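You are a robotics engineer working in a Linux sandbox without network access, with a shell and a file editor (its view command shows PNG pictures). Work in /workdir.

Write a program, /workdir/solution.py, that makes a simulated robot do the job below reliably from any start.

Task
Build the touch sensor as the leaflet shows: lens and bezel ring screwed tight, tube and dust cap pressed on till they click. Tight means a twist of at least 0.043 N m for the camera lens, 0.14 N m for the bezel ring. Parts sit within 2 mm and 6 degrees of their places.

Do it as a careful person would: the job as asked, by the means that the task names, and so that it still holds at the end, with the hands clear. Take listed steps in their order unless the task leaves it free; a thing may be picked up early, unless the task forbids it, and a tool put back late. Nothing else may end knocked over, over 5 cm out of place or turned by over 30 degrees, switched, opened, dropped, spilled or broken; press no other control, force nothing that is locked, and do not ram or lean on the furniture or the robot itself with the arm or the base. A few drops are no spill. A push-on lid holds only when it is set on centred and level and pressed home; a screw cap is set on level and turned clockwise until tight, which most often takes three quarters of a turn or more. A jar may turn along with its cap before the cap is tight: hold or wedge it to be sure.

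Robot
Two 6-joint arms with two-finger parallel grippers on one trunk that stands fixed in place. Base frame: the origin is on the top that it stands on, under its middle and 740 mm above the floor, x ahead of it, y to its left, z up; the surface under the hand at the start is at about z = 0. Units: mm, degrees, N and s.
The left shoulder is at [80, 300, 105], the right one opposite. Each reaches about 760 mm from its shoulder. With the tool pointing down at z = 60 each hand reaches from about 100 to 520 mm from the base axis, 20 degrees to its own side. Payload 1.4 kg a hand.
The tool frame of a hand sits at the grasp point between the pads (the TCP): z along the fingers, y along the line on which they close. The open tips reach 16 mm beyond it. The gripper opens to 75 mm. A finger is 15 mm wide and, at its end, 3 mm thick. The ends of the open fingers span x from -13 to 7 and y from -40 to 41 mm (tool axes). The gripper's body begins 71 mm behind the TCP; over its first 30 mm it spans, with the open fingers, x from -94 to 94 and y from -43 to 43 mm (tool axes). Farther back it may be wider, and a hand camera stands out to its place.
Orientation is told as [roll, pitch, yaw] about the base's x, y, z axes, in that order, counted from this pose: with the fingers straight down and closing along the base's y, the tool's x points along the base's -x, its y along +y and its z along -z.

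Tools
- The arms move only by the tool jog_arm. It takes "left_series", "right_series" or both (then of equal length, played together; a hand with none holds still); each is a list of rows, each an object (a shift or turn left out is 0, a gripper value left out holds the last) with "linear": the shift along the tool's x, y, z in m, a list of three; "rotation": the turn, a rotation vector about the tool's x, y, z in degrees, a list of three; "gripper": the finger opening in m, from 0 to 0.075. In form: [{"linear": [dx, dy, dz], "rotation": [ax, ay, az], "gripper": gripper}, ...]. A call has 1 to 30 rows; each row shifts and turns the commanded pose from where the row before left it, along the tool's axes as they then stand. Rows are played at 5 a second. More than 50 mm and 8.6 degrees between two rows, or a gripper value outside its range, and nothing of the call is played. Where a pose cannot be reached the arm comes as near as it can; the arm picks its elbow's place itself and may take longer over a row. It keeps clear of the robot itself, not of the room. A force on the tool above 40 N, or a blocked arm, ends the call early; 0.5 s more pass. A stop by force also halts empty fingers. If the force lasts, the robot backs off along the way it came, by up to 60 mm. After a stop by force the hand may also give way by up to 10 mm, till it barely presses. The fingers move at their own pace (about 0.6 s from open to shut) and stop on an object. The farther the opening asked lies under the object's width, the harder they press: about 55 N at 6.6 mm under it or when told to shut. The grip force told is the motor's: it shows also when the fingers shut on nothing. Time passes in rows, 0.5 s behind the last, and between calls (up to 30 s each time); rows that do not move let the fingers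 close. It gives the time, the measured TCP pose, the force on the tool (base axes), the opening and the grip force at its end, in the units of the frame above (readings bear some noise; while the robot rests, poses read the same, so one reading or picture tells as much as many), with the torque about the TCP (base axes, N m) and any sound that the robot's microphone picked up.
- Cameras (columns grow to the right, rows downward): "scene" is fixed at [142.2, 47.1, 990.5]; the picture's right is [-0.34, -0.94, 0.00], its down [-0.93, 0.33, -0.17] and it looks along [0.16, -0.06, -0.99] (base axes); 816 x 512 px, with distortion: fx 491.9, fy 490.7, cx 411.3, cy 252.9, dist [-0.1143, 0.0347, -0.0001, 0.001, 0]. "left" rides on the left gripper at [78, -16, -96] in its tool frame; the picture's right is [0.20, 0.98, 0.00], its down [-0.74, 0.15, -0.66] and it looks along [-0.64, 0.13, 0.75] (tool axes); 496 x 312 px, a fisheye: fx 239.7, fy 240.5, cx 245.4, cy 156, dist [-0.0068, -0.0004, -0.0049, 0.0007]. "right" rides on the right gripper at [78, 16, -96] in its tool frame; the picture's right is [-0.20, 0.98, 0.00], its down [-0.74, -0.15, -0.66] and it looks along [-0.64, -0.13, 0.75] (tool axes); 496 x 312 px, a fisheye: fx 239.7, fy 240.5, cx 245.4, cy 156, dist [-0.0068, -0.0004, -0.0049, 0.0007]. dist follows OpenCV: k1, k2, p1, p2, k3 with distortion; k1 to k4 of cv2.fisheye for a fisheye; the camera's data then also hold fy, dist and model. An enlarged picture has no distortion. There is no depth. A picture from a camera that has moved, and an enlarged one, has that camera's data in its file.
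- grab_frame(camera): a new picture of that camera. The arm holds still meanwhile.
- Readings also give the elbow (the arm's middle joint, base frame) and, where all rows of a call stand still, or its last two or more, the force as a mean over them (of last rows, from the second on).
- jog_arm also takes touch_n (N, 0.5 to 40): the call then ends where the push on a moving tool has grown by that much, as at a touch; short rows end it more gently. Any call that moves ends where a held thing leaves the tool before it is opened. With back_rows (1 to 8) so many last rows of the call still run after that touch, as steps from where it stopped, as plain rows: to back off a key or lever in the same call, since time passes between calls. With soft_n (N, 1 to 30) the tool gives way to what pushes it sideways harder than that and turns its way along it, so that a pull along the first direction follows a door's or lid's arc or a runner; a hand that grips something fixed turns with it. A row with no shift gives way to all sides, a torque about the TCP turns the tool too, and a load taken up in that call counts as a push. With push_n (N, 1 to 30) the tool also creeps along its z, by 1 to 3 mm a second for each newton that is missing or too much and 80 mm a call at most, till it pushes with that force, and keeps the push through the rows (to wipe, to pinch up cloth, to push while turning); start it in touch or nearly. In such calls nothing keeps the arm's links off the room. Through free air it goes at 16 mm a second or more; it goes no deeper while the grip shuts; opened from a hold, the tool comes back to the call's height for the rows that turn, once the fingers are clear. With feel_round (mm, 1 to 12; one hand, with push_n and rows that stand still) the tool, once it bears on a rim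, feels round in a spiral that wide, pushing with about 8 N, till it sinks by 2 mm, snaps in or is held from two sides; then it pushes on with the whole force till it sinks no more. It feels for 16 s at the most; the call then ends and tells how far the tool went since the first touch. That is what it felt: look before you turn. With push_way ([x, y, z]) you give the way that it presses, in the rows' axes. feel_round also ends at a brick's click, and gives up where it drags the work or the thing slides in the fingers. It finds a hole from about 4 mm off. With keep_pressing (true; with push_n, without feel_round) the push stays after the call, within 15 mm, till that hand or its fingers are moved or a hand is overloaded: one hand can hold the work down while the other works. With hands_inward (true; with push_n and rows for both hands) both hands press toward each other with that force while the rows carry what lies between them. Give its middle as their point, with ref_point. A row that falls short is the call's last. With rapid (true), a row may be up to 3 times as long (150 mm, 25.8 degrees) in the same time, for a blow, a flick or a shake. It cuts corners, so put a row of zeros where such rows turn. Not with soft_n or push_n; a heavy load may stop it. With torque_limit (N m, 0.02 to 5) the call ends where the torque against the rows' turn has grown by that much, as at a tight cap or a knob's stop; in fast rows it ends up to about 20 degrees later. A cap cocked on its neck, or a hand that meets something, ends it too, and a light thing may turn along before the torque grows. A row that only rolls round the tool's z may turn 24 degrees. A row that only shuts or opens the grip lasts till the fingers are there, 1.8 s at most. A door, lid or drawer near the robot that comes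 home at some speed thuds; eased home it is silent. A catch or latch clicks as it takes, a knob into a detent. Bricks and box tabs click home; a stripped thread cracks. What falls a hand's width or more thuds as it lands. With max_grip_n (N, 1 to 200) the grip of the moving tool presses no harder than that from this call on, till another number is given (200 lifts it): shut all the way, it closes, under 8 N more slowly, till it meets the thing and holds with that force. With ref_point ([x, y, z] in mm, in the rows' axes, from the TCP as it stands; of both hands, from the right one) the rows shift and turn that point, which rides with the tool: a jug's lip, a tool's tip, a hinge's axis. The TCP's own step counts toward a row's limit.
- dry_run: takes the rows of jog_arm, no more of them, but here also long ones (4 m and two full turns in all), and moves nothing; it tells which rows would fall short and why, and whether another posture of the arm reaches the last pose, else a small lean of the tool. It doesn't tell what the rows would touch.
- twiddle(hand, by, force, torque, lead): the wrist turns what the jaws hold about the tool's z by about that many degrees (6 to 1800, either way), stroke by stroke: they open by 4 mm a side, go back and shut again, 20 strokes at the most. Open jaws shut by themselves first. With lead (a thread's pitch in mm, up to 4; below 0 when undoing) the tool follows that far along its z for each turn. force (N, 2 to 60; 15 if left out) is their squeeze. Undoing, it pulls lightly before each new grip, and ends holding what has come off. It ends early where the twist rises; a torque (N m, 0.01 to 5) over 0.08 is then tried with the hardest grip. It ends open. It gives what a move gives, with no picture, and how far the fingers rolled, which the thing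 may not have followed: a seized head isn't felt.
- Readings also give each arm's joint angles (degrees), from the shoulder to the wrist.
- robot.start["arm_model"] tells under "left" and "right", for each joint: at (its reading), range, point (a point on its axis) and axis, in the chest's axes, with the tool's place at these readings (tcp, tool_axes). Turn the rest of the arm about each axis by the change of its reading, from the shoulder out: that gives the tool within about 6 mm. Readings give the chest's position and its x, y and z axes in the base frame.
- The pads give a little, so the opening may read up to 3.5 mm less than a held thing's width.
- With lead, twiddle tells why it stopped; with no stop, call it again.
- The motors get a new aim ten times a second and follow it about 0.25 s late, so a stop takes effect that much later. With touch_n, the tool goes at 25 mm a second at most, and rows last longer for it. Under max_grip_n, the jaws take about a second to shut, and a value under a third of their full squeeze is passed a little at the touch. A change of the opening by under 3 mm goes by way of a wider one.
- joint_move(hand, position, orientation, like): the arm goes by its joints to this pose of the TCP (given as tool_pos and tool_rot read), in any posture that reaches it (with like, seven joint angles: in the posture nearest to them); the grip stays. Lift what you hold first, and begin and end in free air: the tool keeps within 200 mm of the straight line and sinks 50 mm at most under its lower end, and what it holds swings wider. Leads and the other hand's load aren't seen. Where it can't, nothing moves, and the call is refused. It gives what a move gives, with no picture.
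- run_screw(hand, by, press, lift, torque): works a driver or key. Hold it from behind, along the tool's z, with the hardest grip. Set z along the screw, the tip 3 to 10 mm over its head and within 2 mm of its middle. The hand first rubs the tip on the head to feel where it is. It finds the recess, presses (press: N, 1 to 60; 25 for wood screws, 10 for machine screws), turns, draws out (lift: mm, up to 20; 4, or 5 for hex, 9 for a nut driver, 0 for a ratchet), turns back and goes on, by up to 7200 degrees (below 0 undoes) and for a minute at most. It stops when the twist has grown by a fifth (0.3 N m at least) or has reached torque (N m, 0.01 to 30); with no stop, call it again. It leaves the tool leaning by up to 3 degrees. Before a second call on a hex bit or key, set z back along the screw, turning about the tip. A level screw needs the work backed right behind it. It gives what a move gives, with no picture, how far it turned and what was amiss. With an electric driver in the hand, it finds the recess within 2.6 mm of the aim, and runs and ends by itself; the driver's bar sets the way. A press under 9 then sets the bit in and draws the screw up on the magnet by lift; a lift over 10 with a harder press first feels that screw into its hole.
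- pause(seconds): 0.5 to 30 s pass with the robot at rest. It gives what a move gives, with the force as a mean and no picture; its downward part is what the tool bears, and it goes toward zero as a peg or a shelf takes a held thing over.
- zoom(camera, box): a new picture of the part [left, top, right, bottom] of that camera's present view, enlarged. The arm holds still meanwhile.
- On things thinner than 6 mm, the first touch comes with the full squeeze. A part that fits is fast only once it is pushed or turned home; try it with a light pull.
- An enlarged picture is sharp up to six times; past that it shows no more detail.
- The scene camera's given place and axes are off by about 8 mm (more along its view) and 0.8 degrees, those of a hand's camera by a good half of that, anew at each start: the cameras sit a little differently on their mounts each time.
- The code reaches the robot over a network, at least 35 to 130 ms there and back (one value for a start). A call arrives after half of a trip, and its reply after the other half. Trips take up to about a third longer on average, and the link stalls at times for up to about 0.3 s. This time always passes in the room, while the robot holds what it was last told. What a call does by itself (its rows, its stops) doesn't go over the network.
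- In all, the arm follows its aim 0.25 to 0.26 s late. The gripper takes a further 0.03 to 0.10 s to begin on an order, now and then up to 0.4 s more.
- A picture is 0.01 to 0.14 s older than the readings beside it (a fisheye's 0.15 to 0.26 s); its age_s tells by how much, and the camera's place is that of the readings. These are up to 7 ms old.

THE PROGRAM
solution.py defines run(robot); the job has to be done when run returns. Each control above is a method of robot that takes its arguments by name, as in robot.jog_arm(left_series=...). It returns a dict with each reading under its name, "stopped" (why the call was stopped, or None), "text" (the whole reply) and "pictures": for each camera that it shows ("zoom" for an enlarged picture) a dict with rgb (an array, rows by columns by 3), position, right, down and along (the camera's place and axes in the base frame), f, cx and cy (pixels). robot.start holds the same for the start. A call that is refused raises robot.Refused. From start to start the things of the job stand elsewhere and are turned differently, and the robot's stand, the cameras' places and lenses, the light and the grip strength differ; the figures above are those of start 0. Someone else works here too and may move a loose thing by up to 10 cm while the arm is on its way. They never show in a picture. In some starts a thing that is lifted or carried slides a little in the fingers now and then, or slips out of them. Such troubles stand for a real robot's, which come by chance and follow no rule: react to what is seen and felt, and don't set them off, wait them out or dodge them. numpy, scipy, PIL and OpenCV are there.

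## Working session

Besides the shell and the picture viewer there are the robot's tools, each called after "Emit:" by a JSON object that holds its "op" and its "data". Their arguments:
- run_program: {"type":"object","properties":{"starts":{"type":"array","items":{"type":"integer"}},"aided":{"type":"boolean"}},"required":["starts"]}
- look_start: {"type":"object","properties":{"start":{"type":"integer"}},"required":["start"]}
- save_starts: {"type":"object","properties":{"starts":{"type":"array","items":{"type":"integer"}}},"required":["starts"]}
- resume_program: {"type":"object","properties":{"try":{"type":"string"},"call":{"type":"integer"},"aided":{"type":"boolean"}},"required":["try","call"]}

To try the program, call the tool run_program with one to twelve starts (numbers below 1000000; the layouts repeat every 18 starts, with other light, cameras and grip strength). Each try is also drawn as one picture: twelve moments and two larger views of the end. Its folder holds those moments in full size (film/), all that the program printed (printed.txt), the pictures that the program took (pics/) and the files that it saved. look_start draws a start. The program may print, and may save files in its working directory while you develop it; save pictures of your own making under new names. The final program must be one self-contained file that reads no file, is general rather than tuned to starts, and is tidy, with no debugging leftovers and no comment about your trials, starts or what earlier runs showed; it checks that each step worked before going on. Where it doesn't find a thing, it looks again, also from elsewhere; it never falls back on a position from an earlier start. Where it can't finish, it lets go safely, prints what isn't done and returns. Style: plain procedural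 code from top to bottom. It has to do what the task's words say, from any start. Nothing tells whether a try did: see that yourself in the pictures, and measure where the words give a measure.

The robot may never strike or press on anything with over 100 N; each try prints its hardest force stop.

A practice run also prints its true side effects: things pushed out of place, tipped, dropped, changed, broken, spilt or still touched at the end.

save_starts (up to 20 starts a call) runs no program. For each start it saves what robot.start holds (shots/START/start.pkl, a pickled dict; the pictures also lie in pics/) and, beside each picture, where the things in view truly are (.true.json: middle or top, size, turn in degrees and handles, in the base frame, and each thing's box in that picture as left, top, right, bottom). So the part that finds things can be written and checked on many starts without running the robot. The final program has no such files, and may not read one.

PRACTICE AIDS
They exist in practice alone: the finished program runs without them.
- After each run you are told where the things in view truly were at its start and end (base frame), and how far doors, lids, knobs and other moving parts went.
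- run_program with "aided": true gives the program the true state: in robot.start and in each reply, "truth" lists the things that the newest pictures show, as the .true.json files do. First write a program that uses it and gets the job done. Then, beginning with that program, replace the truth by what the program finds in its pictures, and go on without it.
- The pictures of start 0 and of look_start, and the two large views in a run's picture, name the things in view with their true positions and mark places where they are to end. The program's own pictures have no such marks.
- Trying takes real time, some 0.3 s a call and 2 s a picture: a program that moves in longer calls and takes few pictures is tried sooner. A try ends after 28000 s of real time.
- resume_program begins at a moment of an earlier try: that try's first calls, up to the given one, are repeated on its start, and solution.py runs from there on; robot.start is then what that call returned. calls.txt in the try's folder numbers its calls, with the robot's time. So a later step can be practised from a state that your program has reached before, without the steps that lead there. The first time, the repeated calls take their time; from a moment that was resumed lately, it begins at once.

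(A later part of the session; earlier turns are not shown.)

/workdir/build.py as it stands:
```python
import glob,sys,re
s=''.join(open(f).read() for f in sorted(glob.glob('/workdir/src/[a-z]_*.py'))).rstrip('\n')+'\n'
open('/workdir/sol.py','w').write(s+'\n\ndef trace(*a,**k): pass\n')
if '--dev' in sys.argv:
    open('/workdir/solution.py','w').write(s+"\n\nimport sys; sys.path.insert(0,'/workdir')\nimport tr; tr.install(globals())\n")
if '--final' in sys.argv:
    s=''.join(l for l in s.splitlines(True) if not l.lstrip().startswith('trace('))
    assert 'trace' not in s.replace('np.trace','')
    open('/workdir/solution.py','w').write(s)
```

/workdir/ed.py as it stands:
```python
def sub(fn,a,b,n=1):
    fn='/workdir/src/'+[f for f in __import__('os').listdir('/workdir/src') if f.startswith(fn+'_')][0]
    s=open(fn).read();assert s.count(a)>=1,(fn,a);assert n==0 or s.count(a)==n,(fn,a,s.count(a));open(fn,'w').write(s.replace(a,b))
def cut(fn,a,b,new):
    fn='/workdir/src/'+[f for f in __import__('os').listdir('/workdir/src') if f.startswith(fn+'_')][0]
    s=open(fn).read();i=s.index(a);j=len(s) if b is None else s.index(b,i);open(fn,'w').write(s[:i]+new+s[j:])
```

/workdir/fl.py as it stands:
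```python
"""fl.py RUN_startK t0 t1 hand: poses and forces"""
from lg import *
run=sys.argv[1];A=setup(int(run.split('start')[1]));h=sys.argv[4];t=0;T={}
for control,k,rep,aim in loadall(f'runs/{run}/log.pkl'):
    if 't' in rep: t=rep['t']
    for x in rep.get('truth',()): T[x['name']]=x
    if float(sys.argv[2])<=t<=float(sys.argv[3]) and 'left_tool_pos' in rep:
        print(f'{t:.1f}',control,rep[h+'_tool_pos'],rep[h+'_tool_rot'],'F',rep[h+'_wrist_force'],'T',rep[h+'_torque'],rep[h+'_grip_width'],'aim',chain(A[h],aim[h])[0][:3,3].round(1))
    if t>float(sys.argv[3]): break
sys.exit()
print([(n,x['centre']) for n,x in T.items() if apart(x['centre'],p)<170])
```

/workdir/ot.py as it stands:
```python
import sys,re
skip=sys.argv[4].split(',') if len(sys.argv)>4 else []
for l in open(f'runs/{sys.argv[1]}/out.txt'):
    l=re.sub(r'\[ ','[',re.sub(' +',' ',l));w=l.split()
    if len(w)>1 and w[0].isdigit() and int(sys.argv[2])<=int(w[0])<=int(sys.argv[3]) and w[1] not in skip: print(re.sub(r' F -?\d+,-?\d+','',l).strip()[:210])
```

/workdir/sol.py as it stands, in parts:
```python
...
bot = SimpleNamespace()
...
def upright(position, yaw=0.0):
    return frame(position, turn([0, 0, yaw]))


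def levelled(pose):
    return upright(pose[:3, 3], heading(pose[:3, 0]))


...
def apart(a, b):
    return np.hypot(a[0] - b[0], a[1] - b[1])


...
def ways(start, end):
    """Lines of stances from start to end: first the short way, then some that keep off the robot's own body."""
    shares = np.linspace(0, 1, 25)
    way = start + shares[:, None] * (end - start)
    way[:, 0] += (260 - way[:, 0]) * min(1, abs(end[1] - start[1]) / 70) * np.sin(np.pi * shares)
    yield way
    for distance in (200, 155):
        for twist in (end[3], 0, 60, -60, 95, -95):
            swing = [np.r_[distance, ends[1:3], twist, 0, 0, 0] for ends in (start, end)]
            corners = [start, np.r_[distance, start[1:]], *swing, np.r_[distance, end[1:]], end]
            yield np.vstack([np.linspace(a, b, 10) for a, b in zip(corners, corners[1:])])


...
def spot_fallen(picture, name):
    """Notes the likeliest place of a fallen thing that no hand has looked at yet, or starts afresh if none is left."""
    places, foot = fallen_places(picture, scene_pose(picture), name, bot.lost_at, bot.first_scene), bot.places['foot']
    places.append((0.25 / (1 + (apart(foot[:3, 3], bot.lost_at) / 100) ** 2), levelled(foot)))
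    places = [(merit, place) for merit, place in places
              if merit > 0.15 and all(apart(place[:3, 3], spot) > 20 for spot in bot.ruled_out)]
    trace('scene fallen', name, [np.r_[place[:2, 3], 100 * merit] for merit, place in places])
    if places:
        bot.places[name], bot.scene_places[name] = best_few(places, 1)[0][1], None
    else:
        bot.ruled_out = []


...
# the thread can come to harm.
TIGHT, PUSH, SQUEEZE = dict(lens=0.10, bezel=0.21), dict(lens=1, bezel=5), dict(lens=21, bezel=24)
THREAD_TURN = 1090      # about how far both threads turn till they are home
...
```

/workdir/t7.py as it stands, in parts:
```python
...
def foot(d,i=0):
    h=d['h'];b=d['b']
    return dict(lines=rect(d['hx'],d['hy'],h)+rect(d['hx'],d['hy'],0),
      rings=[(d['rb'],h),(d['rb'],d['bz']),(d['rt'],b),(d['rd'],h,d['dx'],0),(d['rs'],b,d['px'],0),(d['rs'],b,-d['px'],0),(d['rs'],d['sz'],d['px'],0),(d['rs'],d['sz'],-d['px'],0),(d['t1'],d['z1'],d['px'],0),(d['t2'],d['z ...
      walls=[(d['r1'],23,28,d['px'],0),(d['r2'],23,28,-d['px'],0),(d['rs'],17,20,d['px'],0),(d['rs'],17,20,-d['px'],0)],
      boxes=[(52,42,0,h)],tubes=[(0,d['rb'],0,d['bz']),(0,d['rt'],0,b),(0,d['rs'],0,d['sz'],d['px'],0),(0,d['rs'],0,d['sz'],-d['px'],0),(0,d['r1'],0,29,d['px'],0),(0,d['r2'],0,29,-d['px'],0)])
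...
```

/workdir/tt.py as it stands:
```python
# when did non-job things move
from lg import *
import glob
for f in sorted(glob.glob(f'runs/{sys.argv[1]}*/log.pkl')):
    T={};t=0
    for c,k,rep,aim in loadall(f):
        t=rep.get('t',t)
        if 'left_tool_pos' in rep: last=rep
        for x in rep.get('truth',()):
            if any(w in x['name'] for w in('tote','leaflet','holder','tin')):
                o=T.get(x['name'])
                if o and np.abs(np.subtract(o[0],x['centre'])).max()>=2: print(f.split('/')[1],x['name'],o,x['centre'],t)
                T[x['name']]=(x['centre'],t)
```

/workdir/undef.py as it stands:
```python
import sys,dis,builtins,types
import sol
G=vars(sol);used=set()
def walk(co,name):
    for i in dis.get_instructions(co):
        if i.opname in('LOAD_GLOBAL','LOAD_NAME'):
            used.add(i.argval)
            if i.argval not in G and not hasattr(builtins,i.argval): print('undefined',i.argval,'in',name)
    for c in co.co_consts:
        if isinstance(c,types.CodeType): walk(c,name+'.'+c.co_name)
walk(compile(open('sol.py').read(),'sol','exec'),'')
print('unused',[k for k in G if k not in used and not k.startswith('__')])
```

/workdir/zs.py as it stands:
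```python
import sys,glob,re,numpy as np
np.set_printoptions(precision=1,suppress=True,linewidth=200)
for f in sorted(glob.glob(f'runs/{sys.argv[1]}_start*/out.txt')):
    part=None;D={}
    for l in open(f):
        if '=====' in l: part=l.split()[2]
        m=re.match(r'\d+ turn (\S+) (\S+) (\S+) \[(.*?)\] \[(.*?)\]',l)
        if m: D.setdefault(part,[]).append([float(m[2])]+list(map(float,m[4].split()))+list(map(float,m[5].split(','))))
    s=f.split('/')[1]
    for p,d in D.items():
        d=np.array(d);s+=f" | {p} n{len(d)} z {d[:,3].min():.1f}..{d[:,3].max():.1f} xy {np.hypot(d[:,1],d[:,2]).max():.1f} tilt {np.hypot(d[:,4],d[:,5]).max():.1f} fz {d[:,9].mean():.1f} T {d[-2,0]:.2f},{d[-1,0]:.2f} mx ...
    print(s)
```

```bash
cd /workdir; python ot.py 028_start2032 23 200 candidate,mark,lying,scene | grep -v "dry_run" | cut -c1-210 | tail -n +10 | head -40;  python fl.py 028_start2032 50 80 left | cut -c1-150
```

```text
23 ===== board | 131,354 z0 y26 t0 y12
23 foot spot [269.6 54. ] 1 [268. 52.] 4.02 105.45 | 131,354 z0 y26 t0 y12
34 grasp board left cost 27.16 twist 9.07 lean -33 margin 4 4 rows 9 | 131,354 z0 y26 t0 y12
44 recognise board 14 [1.7 14.6 -4.7 0.3 -1.7 1.9] 0.55 #9 | 131,354 z0 y26 t0 y12
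54 grasp board left cost 24.74 twist -85.80 lean -24 margin 4 4 rows 20 | 131,354 z0 y26 t0 y12
66 recognise board 14 [0.8 -8.2 -3.9 1. -0.7 -0.3] 0.51 #10 | 131,354 z0 y26 t0 y12
69 NOTE jog_arm ["left hand out of reach, approached as far as the arm can: row 3 (row 3: the arm would meet the robot's body; short by 11.0 mm and 0.0 degrees)"] | 131,354 z0 y26 t0 y12
69 REFUSED joint_move it found no way there; nothing moved | 131,354 z0 y26 t0 y12
69 recognise board 8 [-0.3 -0.6 2.7 -0.4 -0.3 -0.1] 0.52 #11 | 131,354 z0 y26 t0 y12
70 NOTE jog_arm ["left hand out of reach, approached as far as the arm can: row 1 (row 1: the arm would meet the robot's body; short by 5.0 mm and 0.0 degrees)"] | 131,354 z0 y26 t0 y12
71 PRINT board: a move fell short | 131,354 z0 y26 t0 y12
73 NOTE jog_arm ["stopped in row 1 (left hand): the arm was blocked (arm near the robot's body); the commanded pose is now the measured one"] | 131,354 z0 y26 t0 y12
73 foot spot [269.6 54. ] 1 [268. 52.] 4.02 105.45 | 131,354 z0 y26 t0 y12
74 grasp board left cost 24.56 twist -103.66 lean -12 margin 7 0 rows 10 | 131,354 z0 y26 t0 y12
125 NOTE jog_arm ["left hand out of reach, approached as far as the arm can: row 5 (row 5: the arm would meet the robot's body; short by 9.0 mm and 4.0 degrees)"] | 131,354 z0 y26 t0 y12
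125 REFUSED joint_move it found no way there; nothing moved | 131,354 z0 y26 t0 y12
125 PRINT board: a move fell short | 131,354 z0 y26 t0 y12
128 foot spot [269.6 54. ] 1 [268. 52.] 4.02 105.45 | 131,354 z0 y26 t0 y12
136 grasp board left cost 26.07 twist 4.34 lean -33 margin 4 4 rows 19 | 131,354 z0 y26 t0 y12
159 grasp board left cost 30.32 twist 0.34 lean -33 margin 4 4 rows 4 | 131,354 z0 y26 t0 y12
175 recognise board 8 [-3.2 -2.3 -2.8 1.1 -1.1 0.6] 0.50 #16 | 131,354 z0 y26 t0 y12
177 recognise board 5 [0.6 -0.8 1.5 0.2 0.1 -0.1] 0.48 #17 | 131,354 z0 y26 t0 y12
178 settled 1 [0.5 0.2 -0.3 0.1 -0.1 0.4] | 131,354 z0 y26 t0 y12
181 closed board 15.20 | 128,352 z0 y44 t1 y12
182 held board [-1.1 -3. -0.9 0.4 -0.2 0.8] 0.21 #18 | 130,353 z17 y44 t1 y12
182 held board [-2.6 -2.3 1. 2.8 -1.8 16.2] 0.55 #19 | 130,353 z17 y44 t1 y12
182 set aside board [276. 464.] 1.16 | 130,353 z17 y44 t1 y12
191 put down board 4.15 tilt 0.00 twist 42.86 | 278,465 z0 y82 t3 y12
195 foot spot [269.6 54. ] 1 [268. 52.] 4.02 105.45 | 278,465 z0 y81 t0 y12
196 grasp board left cost 2.23 twist 43.52 lean 0 margin 7 0 rows 11 | 278,465 z0 y81 t0 y12
53.9 jog_arm [162.6, 386.4, 117.1] [-0.7, 14.6, 45.1] F [-0.6, 0.5, -0.4] T [-0.01, -0.01, 0.01] 38.2 aim [162.9 385.8 117.2]
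60.4 joint_move [162.6, 386.4, 117.1] [-0.7, 14.6, 45.1] F [0.0, 0.3, -0.3] T [-0.02, -0.03, -0.01] 38.2 aim [162.9 385.8 117.2]
65.4 jog_arm [154.6, 344.0, 83.7] [-0.5, 22.7, -42.8] F [0.8, 0.5, 1.2] T [0.0, 0.0, 0.03] 38.2 aim [162.8 386.3 117. ]
66.2 joint_move [154.6, 344.1, 83.8] [-0.5, 22.7, -42.7] F [-0.2, -0.4, -0.5] T [0.01, 0.03, -0.01] 38.2 aim [154.7 345.2  81.8]
67.8 jog_arm [154.6, 344.1, 83.9] [-0.5, 22.7, -42.7] F [0.9, -0.8, -0.5] T [-0.02, -0.01, -0.01] 38.6 aim [154.7 343.9  83.6]
68.9 jog_arm [144.5, 345.4, 53.0] [-0.3, 22.7, -42.7] F [0.4, -0.4, 0.5] T [0.01, 0.06, -0.03] 38.6 aim [154.7 343.9  83.6]
69.9 jog_arm [146.8, 345.1, 51.4] [0.1, 22.2, -42.6] F [1.0, 1.7, 1.1] T [-0.01, 0.04, 0.0] 38.6 aim [144.6 345.3  52.9]
70.7 joint_move [146.8, 345.3, 51.5] [0.1, 22.1, -42.5] F [-0.1, 0.9, 0.3] T [0.03, -0.02, 0.04] 38.6 aim [146.9 345.   51.3]
71.7 jog_arm [146.8, 345.3, 51.5] [0.1, 22.1, -42.5] F [-0.6, 0.6, 0.6] T [-0.01, 0.01, -0.02] 53.2 aim [146.9 345.   51.3]
72.4 jog_arm [146.8, 345.4, 51.4] [0.1, 22.1, -42.5] F [-1.3, 1.4, -0.2] T [-0.01, -0.01, 0.0] 53.2 aim [146.9 345.   51.3]
73.1 jog_arm [146.8, 345.4, 51.5] [0.1, 22.1, -42.5] F [0.0, 0.0, 0.1] T [0.03, 0.0, 0.0] 53.2 aim [147.8 345.   51.8]
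74.5 jog_arm [150.5, 346.8, 51.6] [0.9, 21.8, -42.6] F [0.5, 0.5, -0.2] T [0.01, 0.0, -0.01] 74.8 aim [146.9 345.3  51.4]
```

```bash
cd /workdir; cat > e31.py <<'EOF'
from ed import *
sub('g',"""    way[:, 0] += (260 - way[:, 0]) * min(1, abs(end[1] - start[1]) / 70) * np.sin(np.pi * shares)
""","""    roomy = np.interp(np.abs(way[:, 1]), (70, 120), (260, 150))
    way[:, 0] += (roomy - way[:, 0]) * min(1, abs(end[1] - start[1]) / 70) * np.sin(np.pi * shares)
""")
sub('g',"""    places.append((0.25 / (1 + (apart(foot[:3, 3], bot.lost_at) / 100) ** 2), levelled(foot)))
""","""    places.append((0.25 / (1 + (apart(foot[:3, 3], bot.lost_at) / 100) ** 2), levelled(foot)))
    places.append((0.19, upright((*bot.lost_at[:2], 0))))
""")
sub('i',"dict(lens=1, bezel=5)","dict(lens=1.5, bezel=5)")
EOF
python e31.py; grep -n "lost_at" src/*.py | cut -c1-170; python build.py --dev; python undef.py
```

```text
src/g_travel.py:208:    places, foot = fallen_places(picture, scene_pose(picture), name, bot.lost_at, bot.first_scene), bot.places['foot']
src/g_travel.py:209:    places.append((0.25 / (1 + (apart(foot[:3, 3], bot.lost_at) / 100) ** 2), levelled(foot)))
src/g_travel.py:210:    places.append((0.19, upright((*bot.lost_at[:2], 0))))
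src/h_handle.py:268:                bot.fallen, bot.lost_at, bot.ruled_out = name, spot, []
src/j_main.py:14:                bot.lost_at, bot.ruled_out, arm.holding = tool_pose(arm)[:3, 3], [], None
src/j_main.py:29:        bot.lost_at = bot.places[name][:3, 3]
src/j_main.py:96:    bot.fallen, bot.lost_at, bot.deadline = None, np.zeros(3), clock() + PATIENCE
unused ['run']
```

Emit:
{"op": "run_program", "data": {"starts": [2029,2030,2031,2034,2035,2036,2037,2038,2039,2040,2042,2059], "aided": true}}

```text
start 2029: the program ran to its end; ended at 867 s after 725 calls; force stops 0; side effects: none; picture: runs/029_start2029/film.png
truly, at the start (base frame, mm): sensor foot middle [379.0, -6.0, 15.0], turned -36.0 degrees; camera board middle [330.0, 162.0, 8.0], turned -107.0 degrees; light ring middle [117.0, 128.0, 7.0], turned 119.0 degrees; acrylic disc middle [254.0, -279.0, 7.0], turned 69.0 degrees; gel dome middle [255.0, -32.0, 11.0], turned 12.0 degrees; camera lens middle [172.0, -192.0, 10.0], turned 108.0 degrees; sensor tube middle [400.0, 155.0, 24.0], turned 85.0 degrees; bezel ring middle [379.0, -175.0, 17.0], turned -48.0 degrees; dust cap middle [368.0, -285.0, 11.0], turned -48.0 degrees; first sensor tote middle [560.0, 360.0, 38.0], turned -90.0 degrees; lens holder middle [255.0, 105.0, 6.0], turned -90.0 degrees; leaflet middle [594.0, -27.0, 133.0], turned -95.0 degrees; second sensor tote middle [560.0, -560.0, 38.0], turned -90.0 degrees
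truly, at the end (base frame, mm): sensor foot middle [164.0, 22.0, 15.0], turned -38.0 degrees; camera board middle [164.0, 22.0, 30.0], turned -38.0 degrees; sensor tube middle [164.0, 22.0, 36.0], turned 72.0 degrees; bezel ring middle [164.0, 22.0, 70.0], turned -66.0 degrees; dust cap middle [164.0, 22.0, 89.0], turned 12.0 degrees; second sensor tote middle [560.0, -560.0, 38.0], turned -90.0 degrees; lens holder middle [255.0, 105.0, 6.0], turned -90.0 degrees
866 The touch sensor is built.

start 2030: the program ran to its end; ended at 896 s after 708 calls; force stops 0; side effects: none; picture: runs/029_start2030/film.png
truly, at the start (base frame, mm): sensor foot middle [420.0, 18.0, 15.0], turned -176.0 degrees; camera board middle [319.0, 11.0, 8.0], turned -111.0 degrees; light ring middle [272.0, 356.0, 7.0], turned 22.0 degrees; acrylic disc middle [132.0, -97.0, 7.0], turned 148.0 degrees; gel dome middle [297.0, -147.0, 11.0], turned -124.0 degrees; camera lens middle [261.0, 25.0, 10.0], turned 115.0 degrees; sensor tube middle [171.0, 52.0, 24.0], turned -113.0 degrees; bezel ring middle [204.0, -304.0, 17.0], turned 104.0 degrees; dust cap middle [319.0, -66.0, 11.0], turned -86.0 degrees; lens holder middle [255.0, 205.0, 6.0], turned -90.0 degrees; first sensor tote middle [560.0, 460.0, 38.0], turned -90.0 degrees; second sensor tote middle [560.0, -460.0, 38.0], turned -90.0 degrees; leaflet middle [633.0, 7.0, 133.0], turned -95.0 degrees
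truly, at the end (base frame, mm): sensor foot middle [339.0, 110.0, 15.0], turned -128.0 degrees; camera board middle [338.0, 110.0, 30.0], turned -129.0 degrees; light ring middle [338.0, 110.0, 62.0], turned -27.0 degrees; sensor tube middle [339.0, 110.0, 36.0], turned -81.0 degrees; bezel ring middle [339.0, 110.0, 70.0], turned -130.0 degrees; dust cap middle [339.0, 110.0, 89.0], turned -66.0 degrees; lens holder middle [255.0, 205.0, 6.0], turned -90.0 degrees; first sensor tote middle [560.0, 460.0, 38.0], turned -90.0 degrees; second sensor tote middle [560.0, -460.0, 38.0], turned -90.0 degrees
896 The touch sensor is built.

start 2031: the program ran to its end; ended at 857 s after 704 calls; force stops 0; side effects: none; picture: runs/029_start2031/film.png
truly, at the start (base frame, mm): sensor foot middle [306.0, -64.0, 15.0], turned -100.0 degrees; camera board middle [164.0, -125.0, 8.0], turned -96.0 degrees; light ring middle [443.0, -13.0, 7.0], turned -179.0 degrees; acrylic disc middle [356.0, 77.0, 7.0], turned 51.0 degrees; gel dome middle [309.0, -194.0, 11.0], turned 100.0 degrees; camera lens middle [228.0, 251.0, 10.0], turned 106.0 degrees; sensor tube middle [126.0, 25.0, 24.0], turned 72.0 degrees; bezel ring middle [409.0, -194.0, 17.0], turned -43.0 degrees; dust cap middle [203.0, -248.0, 11.0], turned 72.0 degrees; first sensor tote middle [560.0, 360.0, 38.0], turned -90.0 degrees; lens holder middle [255.0, 105.0, 6.0], turned -90.0 degrees; leaflet middle [651.0, -93.0, 133.0], turned -93.0 degrees; second sensor tote middle [560.0, -560.0, 38.0], turned -90.0 degrees
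truly, at the end (base frame, mm): sensor foot middle [305.0, -64.0, 15.0], turned -101.0 degrees; light ring middle [305.0, -64.0, 62.0], turned 83.0 degrees; acrylic disc middle [305.0, -64.0, 71.0], turned -62.0 degrees; camera lens middle [305.0, -64.0, 41.0], turned 39.0 degrees; sensor tube middle [305.0, -64.0, 36.0], turned 38.0 degrees; bezel ring middle [305.0, -64.0, 70.0], turned 12.0 degrees; dust cap middle [305.0, -64.0, 89.0], turned 110.0 degrees; lens holder middle [255.0, 105.0, 6.0], turned -90.0 degrees; second sensor tote middle [560.0, -560.0, 38.0], turned -90.0 degrees
427 ring: the fingers do not get round the ring
857 The touch sensor is built.

start 2034: the program ran to its end; ended at 1047 s after 848 calls; force stops 0; side effects: none; picture: runs/029_start2034/film.png
truly, at the start (base frame, mm): sensor foot middle [358.0, -3.0, 15.0], turned -7.0 degrees; camera board middle [309.0, 174.0, 8.0], turned -80.0 degrees; light ring middle [304.0, 269.0, 7.0], turned 170.0 degrees; acrylic disc middle [236.0, 30.0, 7.0], turned 119.0 degrees; gel dome middle [285.0, -178.0, 11.0], turned 111.0 degrees; camera lens middle [112.0, 124.0, 10.0], turned -34.0 degrees; sensor tube middle [372.0, 90.0, 24.0], turned 102.0 degrees; bezel ring middle [463.0, -118.0, 17.0], turned 176.0 degrees; dust cap middle [256.0, -365.0, 11.0], turned 76.0 degrees; lens holder middle [255.0, 205.0, 6.0], turned -90.0 degrees; first sensor tote middle [560.0, 460.0, 38.0], turned -90.0 degrees; second sensor tote middle [560.0, -460.0, 38.0], turned -90.0 degrees; leaflet middle [634.0, -14.0, 133.0], turned -85.0 degrees
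truly, at the end (base frame, mm): sensor foot middle [179.0, -55.0, 15.0], turned 3.0 degrees; camera board middle [179.0, -55.0, 30.0], turned 3.0 degrees; light ring middle [179.0, -56.0, 62.0], turned 89.0 degrees; sensor tube middle [179.0, -55.0, 36.0], turned 66.0 degrees; bezel ring middle [179.0, -55.0, 70.0], turned 100.0 degrees; dust cap middle [179.0, -55.0, 89.0], turned -179.0 degrees; lens holder middle [255.0, 205.0, 6.0], turned -90.0 degrees; first sensor tote middle [560.0, 460.0, 38.0], turned -90.0 degrees; second sensor tote middle [560.0, -460.0, 38.0], turned -90.0 degrees
583 bezel: the bezel has slipped out
974 cap: the cap has slipped out
1047 The touch sensor is built.

start 2035: the program ran to its end; ended at 957 s after 730 calls; force stops 0; side effects: none; picture: runs/029_start2035/film.png
truly, at the start (base frame, mm): sensor foot middle [164.0, -70.0, 15.0], turned -134.0 degrees; camera board middle [303.0, 352.0, 8.0], turned -121.0 degrees; light ring middle [309.0, 225.0, 7.0], turned -128.0 degrees; acrylic disc middle [306.0, -8.0, 7.0], turned -71.0 degrees; gel dome middle [250.0, -306.0, 11.0], turned 85.0 degrees; camera lens middle [305.0, 415.0, 10.0], turned -16.0 degrees; sensor tube middle [278.0, 120.0, 24.0], turned -171.0 degrees; bezel ring middle [393.0, 95.0, 17.0], turned -177.0 degrees; dust cap middle [313.0, -110.0, 11.0], turned 97.0 degrees; second sensor tote middle [510.0, -410.0, 38.0], turned -90.0 degrees; lens holder middle [205.0, 255.0, 6.0], turned -90.0 degrees; first sensor tote middle [510.0, 510.0, 38.0], turned -90.0 degrees; leaflet middle [571.0, 17.0, 133.0], turned -85.0 degrees
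truly, at the end (base frame, mm): sensor foot middle [164.0, -70.0, 15.0], turned -134.0 degrees; camera board middle [164.0, -71.0, 30.0], turned -134.0 degrees; light ring middle [164.0, -71.0, 62.0], turned 175.0 degrees; camera lens middle [164.0, -71.0, 41.0], turned -180.0 degrees; sensor tube middle [164.0, -70.0, 36.0], turned 154.0 degrees; bezel ring middle [164.0, -70.0, 70.0], turned -111.0 degrees; dust cap middle [164.0, -70.0, 89.0], turned 123.0 degrees; lens holder middle [205.0, 255.0, 6.0], turned -90.0 degrees; first sensor tote middle [510.0, 510.0, 38.0], turned -90.0 degrees; second sensor tote middle [510.0, -410.0, 38.0], turned -90.0 degrees
956 The touch sensor is built.

start 2036: the program ran to its end; ended at 883 s after 721 calls; force stops 0; side effects: none; picture: runs/029_start2036/film.png
truly, at the start (base frame, mm): sensor foot middle [279.0, -73.0, 15.0], turned 133.0 degrees; camera board middle [355.0, 224.0, 8.0], turned 32.0 degrees; light ring middle [80.0, 119.0, 7.0], turned -59.0 degrees; acrylic disc middle [332.0, 125.0, 7.0], turned -43.0 degrees; gel dome middle [242.0, -243.0, 11.0], turned -15.0 degrees; camera lens middle [271.0, 155.0, 10.0], turned 154.0 degrees; sensor tube middle [152.0, -138.0, 24.0], turned 105.0 degrees; bezel ring middle [197.0, 68.0, 17.0], turned -1.0 degrees; dust cap middle [231.0, -431.0, 11.0], turned 1.0 degrees; first sensor tote middle [510.0, 410.0, 38.0], turned -90.0 degrees; lens holder middle [205.0, 155.0, 6.0], turned -90.0 degrees; second sensor tote middle [510.0, -510.0, 38.0], turned -90.0 degrees; leaflet middle [522.0, -32.0, 133.0], turned -91.0 degrees
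truly, at the end (base frame, mm): sensor foot middle [279.0, -73.0, 15.0], turned 133.0 degrees; camera board middle [279.0, -73.0, 30.0], turned 132.0 degrees; light ring middle [279.0, -73.0, 62.0], turned -83.0 degrees; acrylic disc middle [279.0, -73.0, 71.0], turned -161.0 degrees; camera lens middle [279.0, -73.0, 41.0], turned 166.0 degrees; sensor tube middle [279.0, -73.0, 36.0], turned 92.0 degrees; bezel ring middle [279.0, -73.0, 70.0], turned -23.0 degrees; dust cap middle [279.0, -73.0, 89.0], turned 83.0 degrees; second sensor tote middle [510.0, -510.0, 38.0], turned -90.0 degrees; first sensor tote middle [510.0, 410.0, 38.0], turned -90.0 degrees; lens holder middle [205.0, 155.0, 6.0], turned -90.0 degrees
883 The touch sensor is built.

start 2037: the program ran to its end; ended at 970 s after 794 calls; force stops 0; side effects: none; picture: runs/029_start2037/film.png
truly, at the start (base frame, mm): sensor foot middle [297.0, -57.0, 15.0], turned 21.0 degrees; camera board middle [425.0, -80.0, 8.0], turned 150.0 degrees; light ring middle [135.0, 193.0, 7.0], turned 51.0 degrees; acrylic disc middle [392.0, -200.0, 7.0], turned 100.0 degrees; gel dome middle [416.0, 5.0, 11.0], turned 56.0 degrees; camera lens middle [309.0, 305.0, 10.0], turned 172.0 degrees; sensor tube middle [169.0, 10.0, 24.0], turned 52.0 degrees; bezel ring middle [368.0, 111.0, 17.0], turned -21.0 degrees; dust cap middle [148.0, -188.0, 11.0], turned 41.0 degrees; lens holder middle [255.0, 205.0, 6.0], turned -90.0 degrees; first sensor tote middle [560.0, 460.0, 38.0], turned -90.0 degrees; second sensor tote middle [560.0, -460.0, 38.0], turned -90.0 degrees; leaflet middle [588.0, 17.0, 133.0], turned -87.0 degrees
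truly, at the end (base frame, mm): sensor foot middle [298.0, -57.0, 15.0], turned 18.0 degrees; camera board middle [298.0, -57.0, 30.0], turned 18.0 degrees; gel dome middle [298.0, -56.0, 83.0], turned -17.0 degrees; camera lens middle [298.0, -57.0, 41.0], turned 139.0 degrees; sensor tube middle [298.0, -57.0, 36.0], turned 25.0 degrees; bezel ring middle [298.0, -57.0, 70.0], turned -88.0 degrees; dust cap middle [298.0, -57.0, 89.0], turned 46.0 degrees; lens holder middle [255.0, 205.0, 6.0], turned -90.0 degrees; second sensor tote middle [560.0, -460.0, 38.0], turned -90.0 degrees; first sensor tote middle [560.0, 460.0, 38.0], turned -90.0 degrees
970 The touch sensor is built.

start 2038: the program ran to its end; ended at 941 s after 751 calls; force stops 0; side effects: none; picture: runs/029_start2038/film.png
truly, at the start (base frame, mm): sensor foot middle [137.0, 86.0, 15.0], turned -1.0 degrees; camera board middle [370.0, 286.0, 8.0], turned -138.0 degrees; light ring middle [216.0, 207.0, 7.0], turned -104.0 degrees; acrylic disc middle [136.0, -52.0, 7.0], turned -54.0 degrees; gel dome middle [252.0, -281.0, 11.0], turned -136.0 degrees; camera lens middle [221.0, 124.0, 10.0], turned 94.0 degrees; sensor tube middle [322.0, 194.0, 24.0], turned 30.0 degrees; bezel ring middle [281.0, -37.0, 17.0], turned -134.0 degrees; dust cap middle [338.0, -188.0, 11.0], turned 141.0 degrees; lens holder middle [255.0, 305.0, 6.0], turned -90.0 degrees; second sensor tote middle [560.0, -360.0, 38.0], turned -90.0 degrees; leaflet middle [612.0, 88.0, 133.0], turned -86.0 degrees; first sensor tote middle [560.0, 560.0, 38.0], turned -90.0 degrees
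truly, at the end (base frame, mm): sensor foot middle [136.0, 86.0, 15.0], turned -2.0 degrees; camera board middle [136.0, 86.0, 30.0], turned -2.0 degrees; sensor tube middle [136.0, 86.0, 36.0], turned -17.0 degrees; bezel ring middle [136.0, 86.0, 70.0], turned -143.0 degrees; dust cap middle [136.0, 86.0, 89.0], turned 137.0 degrees; lens holder middle [255.0, 305.0, 6.0], turned -90.0 degrees; first sensor tote middle [560.0, 560.0, 38.0], turned -90.0 degrees; grease tin middle [255.0, -945.0, 18.0], turned -80.0 degrees
941 The touch sensor is built.

start 2039: the program ran to its end; ended at 939 s after 772 calls; force stops 0; side effects: none; picture: runs/029_start2039/film.png
truly, at the start (base frame, mm): sensor foot middle [423.0, -143.0, 15.0], turned -8.0 degrees; camera board middle [201.0, 247.0, 8.0], turned 125.0 degrees; light ring middle [419.0, 41.0, 7.0], turned 89.0 degrees; acrylic disc middle [314.0, -307.0, 7.0], turned 48.0 degrees; gel dome middle [129.0, -6.0, 11.0], turned -73.0 degrees; camera lens middle [287.0, 23.0, 10.0], turned 87.0 degrees; sensor tube middle [221.0, 120.0, 24.0], turned 71.0 degrees; bezel ring middle [94.0, -110.0, 17.0], turned 99.0 degrees; dust cap middle [297.0, -172.0, 11.0], turned -8.0 degrees; lens holder middle [255.0, 205.0, 6.0], turned -90.0 degrees; first sensor tote middle [560.0, 460.0, 38.0], turned -90.0 degrees; second sensor tote middle [560.0, -460.0, 38.0], turned -90.0 degrees; leaflet middle [654.0, -36.0, 133.0], turned -92.0 degrees
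truly, at the end (base frame, mm): sensor foot middle [229.0, -53.0, 15.0], turned 36.0 degrees; light ring middle [229.0, -53.0, 62.0], turned 59.0 degrees; sensor tube middle [229.0, -53.0, 36.0], turned 54.0 degrees; bezel ring middle [229.0, -53.0, 70.0], turned 73.0 degrees; dust cap middle [229.0, -53.0, 89.0], turned 19.0 degrees; lens holder middle [255.0, 205.0, 6.0], turned -90.0 degrees; second sensor tote middle [560.0, -460.0, 38.0], turned -90.0 degrees; first sensor tote middle [560.0, 460.0, 38.0], turned -90.0 degrees
628 bezel: the bezel has slipped out
939 The touch sensor is built.

start 2040: the program ran to its end; ended at 897 s after 707 calls; force stops 0; side effects: none; picture: runs/029_start2040/film.png
truly, at the start (base frame, mm): sensor foot middle [228.0, 28.0, 15.0], turned 104.0 degrees; camera board middle [268.0, 204.0, 8.0], turned 98.0 degrees; light ring middle [159.0, 183.0, 7.0], turned 59.0 degrees; acrylic disc middle [327.0, 133.0, 7.0], turned -17.0 degrees; gel dome middle [433.0, -25.0, 11.0], turned -92.0 degrees; camera lens middle [377.0, 291.0, 10.0], turned -94.0 degrees; sensor tube middle [340.0, 48.0, 24.0], turned -104.0 degrees; bezel ring middle [299.0, -164.0, 17.0], turned -103.0 degrees; dust cap middle [287.0, -261.0, 11.0], turned -16.0 degrees; lens holder middle [255.0, 305.0, 6.0], turned -90.0 degrees; second sensor tote middle [560.0, -360.0, 38.0], turned -90.0 degrees; leaflet middle [601.0, 39.0, 133.0], turned -95.0 degrees; first sensor tote middle [560.0, 560.0, 38.0], turned -90.0 degrees
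truly, at the end (base frame, mm): sensor foot middle [228.0, 28.0, 15.0], turned 104.0 degrees; camera board middle [228.0, 28.0, 30.0], turned 104.0 degrees; acrylic disc middle [227.0, 28.0, 71.0], turned -45.0 degrees; gel dome middle [228.0, 28.0, 83.0], turned -154.0 degrees; camera lens middle [228.0, 28.0, 41.0], turned -152.0 degrees; sensor tube middle [228.0, 28.0, 36.0], turned -121.0 degrees; bezel ring middle [228.0, 28.0, 70.0], turned -8.0 degrees; dust cap middle [228.0, 28.0, 89.0], turned 100.0 degrees; lens holder middle [255.0, 305.0, 6.0], turned -90.0 degrees; first sensor tote middle [560.0, 560.0, 38.0], turned -90.0 degrees; grease tin middle [255.0, -945.0, 18.0], turned -80.0 degrees
896 The touch sensor is built.

start 2042: the program ran to its end; ended at 848 s after 715 calls; force stops 0; side effects: none; picture: runs/029_start2042/film.png
truly, at the start (base frame, mm): sensor foot middle [159.0, 16.0, 15.0], turned -4.0 degrees; camera board middle [213.0, -154.0, 8.0], turned -108.0 degrees; light ring middle [354.0, 266.0, 7.0], turned 75.0 degrees; acrylic disc middle [269.0, -91.0, 7.0], turned 32.0 degrees; gel dome middle [287.0, -346.0, 11.0], turned -78.0 degrees; camera lens middle [294.0, 34.0, 10.0], turned -107.0 degrees; sensor tube middle [145.0, 239.0, 24.0], turned -74.0 degrees; bezel ring middle [373.0, 11.0, 17.0], turned 100.0 degrees; dust cap middle [332.0, -254.0, 11.0], turned -173.0 degrees; lens holder middle [255.0, 205.0, 6.0], turned -90.0 degrees; first sensor tote middle [560.0, 460.0, 38.0], turned -90.0 degrees; second sensor tote middle [560.0, -460.0, 38.0], turned -90.0 degrees; leaflet middle [593.0, -12.0, 133.0], turned -99.0 degrees
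truly, at the end (base frame, mm): sensor foot middle [159.0, 16.0, 15.0], turned -4.0 degrees; light ring middle [159.0, 16.0, 62.0], turned 40.0 degrees; camera lens middle [159.0, 16.0, 41.0], turned -142.0 degrees; sensor tube middle [159.0, 16.0, 36.0], turned -141.0 degrees; bezel ring middle [159.0, 16.0, 70.0], turned 101.0 degrees; dust cap middle [159.0, 16.0, 89.0], turned -126.0 degrees; lens holder middle [255.0, 205.0, 6.0], turned -90.0 degrees; second sensor tote middle [560.0, -460.0, 38.0], turned -90.0 degrees; first sensor tote middle [560.0, 460.0, 38.0], turned -90.0 degrees
40 board: the board is no longer where it was seen
848 The touch sensor is built.

start 2059: the program ran to its end; ended at 981 s after 909 calls; force stops 0; side effects: none; picture: runs/029_start2059/film.png
truly, at the start (base frame, mm): sensor foot middle [228.0, 92.0, 15.0], turned 178.0 degrees; camera board middle [208.0, -312.0, 8.0], turned -152.0 degrees; light ring middle [235.0, -179.0, 7.0], turned -20.0 degrees; acrylic disc middle [328.0, 16.0, 7.0], turned -91.0 degrees; gel dome middle [65.0, 164.0, 11.0], turned -4.0 degrees; camera lens middle [94.0, 95.0, 10.0], turned -33.0 degrees; sensor tube middle [8.0, -99.0, 24.0], turned 69.0 degrees; bezel ring middle [-39.0, 198.0, 17.0], turned -19.0 degrees; dust cap middle [284.0, 196.0, 11.0], turned -131.0 degrees; lens holder middle [145.0, -105.0, 6.0], turned 90.0 degrees
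truly, at the end (base frame, mm): sensor foot middle [228.0, 92.0, 15.0], turned 178.0 degrees; camera board middle [227.0, 92.0, 30.0], turned 178.0 degrees; light ring middle [227.0, 92.0, 62.0], turned 33.0 degrees; acrylic disc middle [228.0, 92.0, 71.0], turned -65.0 degrees; camera lens middle [227.0, 92.0, 41.0], turned -3.0 degrees; sensor tube middle [228.0, 92.0, 36.0], turned 44.0 degrees; bezel ring middle [228.0, 92.0, 70.0], turned 108.0 degrees; dust cap middle [228.0, 92.0, 89.0], turned -156.0 degrees; second sensor tote middle [-160.0, 560.0, 38.0], turned 90.0 degrees; first sensor tote middle [-160.0, -360.0, 38.0], turned 90.0 degrees; lens holder middle [145.0, -105.0, 6.0], turned 90.0 degrees
379 tube: a move fell short
442 tube: the tube has slipped out
981 The touch sensor is built.
```

```bash
cd /workdir && ls && cat build.py && cat mode.json && python tt.py 029; python zs.py 029
```

```text
__pycache__
ba.py
build.py
bundle.py
c1.py
c2.py
c3.py
c4.py
c5.py
cal.py
calfoot.pkl
d1.py
d2.py
d3.py
dev.py
dr.py
dv.py
e1.py
e23.py
e24.py
e25.py
e26.py
e27.py
e28.py
e29.py
e30.py
e31.py
ed.py
ex.py
ex2.py
ex3.py
f1.py
f2.py
f3.py
f4.py
f5.py
fallen.pkl
fl.py
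footD.pkl
g1.py
g2.pkl
g2.py
g3.py
g4.py
hyps.pkl
j2.py
j3.py
j4.py
j5.py
jl.py
kin.py
lay.py
lg.py
log.pkl
m1.py
m2.py
mats.pkl
mode.json
models.py
mont.py
old
ot.py
out.txt
pics
plot.py
rmin.pkl
runs
shots
sm.py
sol.py
solution.py
src
st.py
start0
t1.py
t10.py
t11.py
t12.py
t13.py
t14.py
t15.py
t16.py
t17.py
t18.py
t19.py
t2.py
t20.py
t21.py
t22.py
t23.py
t24.py
t25.py
t26.py
t27.py
t28.py
t29.py
t3.py
t30.py
t4.py
t7.py
tr.py
tt.py
undef.py
v1.py
v2.py
v3.py
v4.py
v5.py
v6.py
vis.py
vw.py
vx.py
xp.py
xr.py
xs.py
z4.pkl
zs.py
import glob,sys,re
s=''.join(open(f).read() for f in sorted(glob.glob('/workdir/src/[a-z]_*.py'))).rstrip('\n')+'\n'
open('/workdir/sol.py','w').write(s+'\n\ndef trace(*a,**k): pass\n')
if '--dev' in sys.argv:
    open('/workdir/solution.py','w').write(s+"\n\nimport sys; sys.path.insert(0,'/workdir')\nimport tr; tr.install(globals())\n")
if '--final' in sys.argv:
    s=''.join(l for l in s.splitlines(True) if not l.lstrip().startswith('trace('))
    assert 'trace' not in s.replace('np.trace','')
    open('/workdir/solution.py','w').write(s)
{}
029_start2029 | lens n57 z -2.1..1.5 xy 3.0 tilt 2.1 fz 0.9 T 0.14,0.18 mx 0.08 | bezel n57 z -3.6..-0.0 xy 2.3 tilt 1.3 fz 4.7 T 0.53,0.49 mx 0.08
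029_start2030 | lens n56 z -2.0..0.1 xy 2.9 tilt 2.3 fz 1.2 T 0.12,0.15 mx 0.06 | bezel n56 z -2.5..0.6 xy 3.1 tilt 2.7 fz 4.4 T 0.28,0.23 mx 0.09
029_start2031 | lens n58 z -2.1..1.3 xy 2.9 tilt 2.1 fz 1.1 T 0.23,0.23 mx 0.09 | bezel n57 z -3.4..0.5 xy 2.7 tilt 2.1 fz 5.0 T 0.28,0.41 mx 0.09
029_start2034 | lens n57 z -2.1..4.3 xy 3.1 tilt 2.7 fz 0.7 T 0.22,0.20 mx 0.08 | bezel n56 z -3.2..0.6 xy 1.7 tilt 1.6 fz 4.4 T 0.25,0.39 mx 0.08
029_start2035 | lens n57 z -3.5..0.6 xy 3.8 tilt 1.2 fz 1.1 T 0.19,0.21 mx 0.07 | bezel n57 z -3.6..0.9 xy 1.2 tilt 2.2 fz 4.9 T 0.24,0.26 mx 0.13
029_start2036 | lens n56 z -2.7..-0.0 xy 2.7 tilt 1.4 fz 1.1 T 0.11,0.12 mx 0.08 | bezel n57 z -4.5..0.3 xy 2.6 tilt 1.2 fz 4.2 T 0.25,0.29 mx 0.10
029_start2037 | lens n57 z -3.1..1.0 xy 3.5 tilt 1.8 fz 1.6 T 0.13,0.15 mx 0.07 | bezel n57 z -3.5..0.4 xy 3.5 tilt 3.6 fz 4.2 T 0.30,0.50 mx 0.10
029_start2038 | lens n56 z -1.2..2.6 xy 3.5 tilt 2.1 fz 2.4 T 0.12,0.21 mx 0.08 | bezel n56 z -2.0..1.4 xy 2.7 tilt 2.5 fz 4.8 T 0.22,0.23 mx 0.09
029_start2039 | lens n58 z -2.3..0.2 xy 3.3 tilt 2.9 fz 1.3 T 0.26,0.26 mx 0.07 | bezel n57 z -2.8..-0.4 xy 2.2 tilt 1.7 fz 4.4 T 0.35,0.57 mx 0.09
029_start2040 | lens n57 z -2.0..1.2 xy 2.1 tilt 1.7 fz 1.8 T 0.13,0.19 mx 0.09 | bezel n56 z -1.1..1.9 xy 2.9 tilt 1.4 fz 4.0 T 0.25,0.34 mx 0.08
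029_start2042 | lens n56 z -0.4..1.7 xy 3.0 tilt 2.9 fz 0.9 T 0.12,0.11 mx 0.05 | bezel n57 z -1.6..0.2 xy 3.4 tilt 3.0 fz 5.1 T 0.41,0.27 mx 0.09
029_start2059 | lens n57 z -0.2..2.6 xy 2.6 tilt 1.6 fz 1.7 T 0.13,0.23 mx 0.07 | bezel n57 z -2.3..1.5 xy 2.2 tilt 3.1 fz 5.2 T 0.28,0.23 mx 0.10
```

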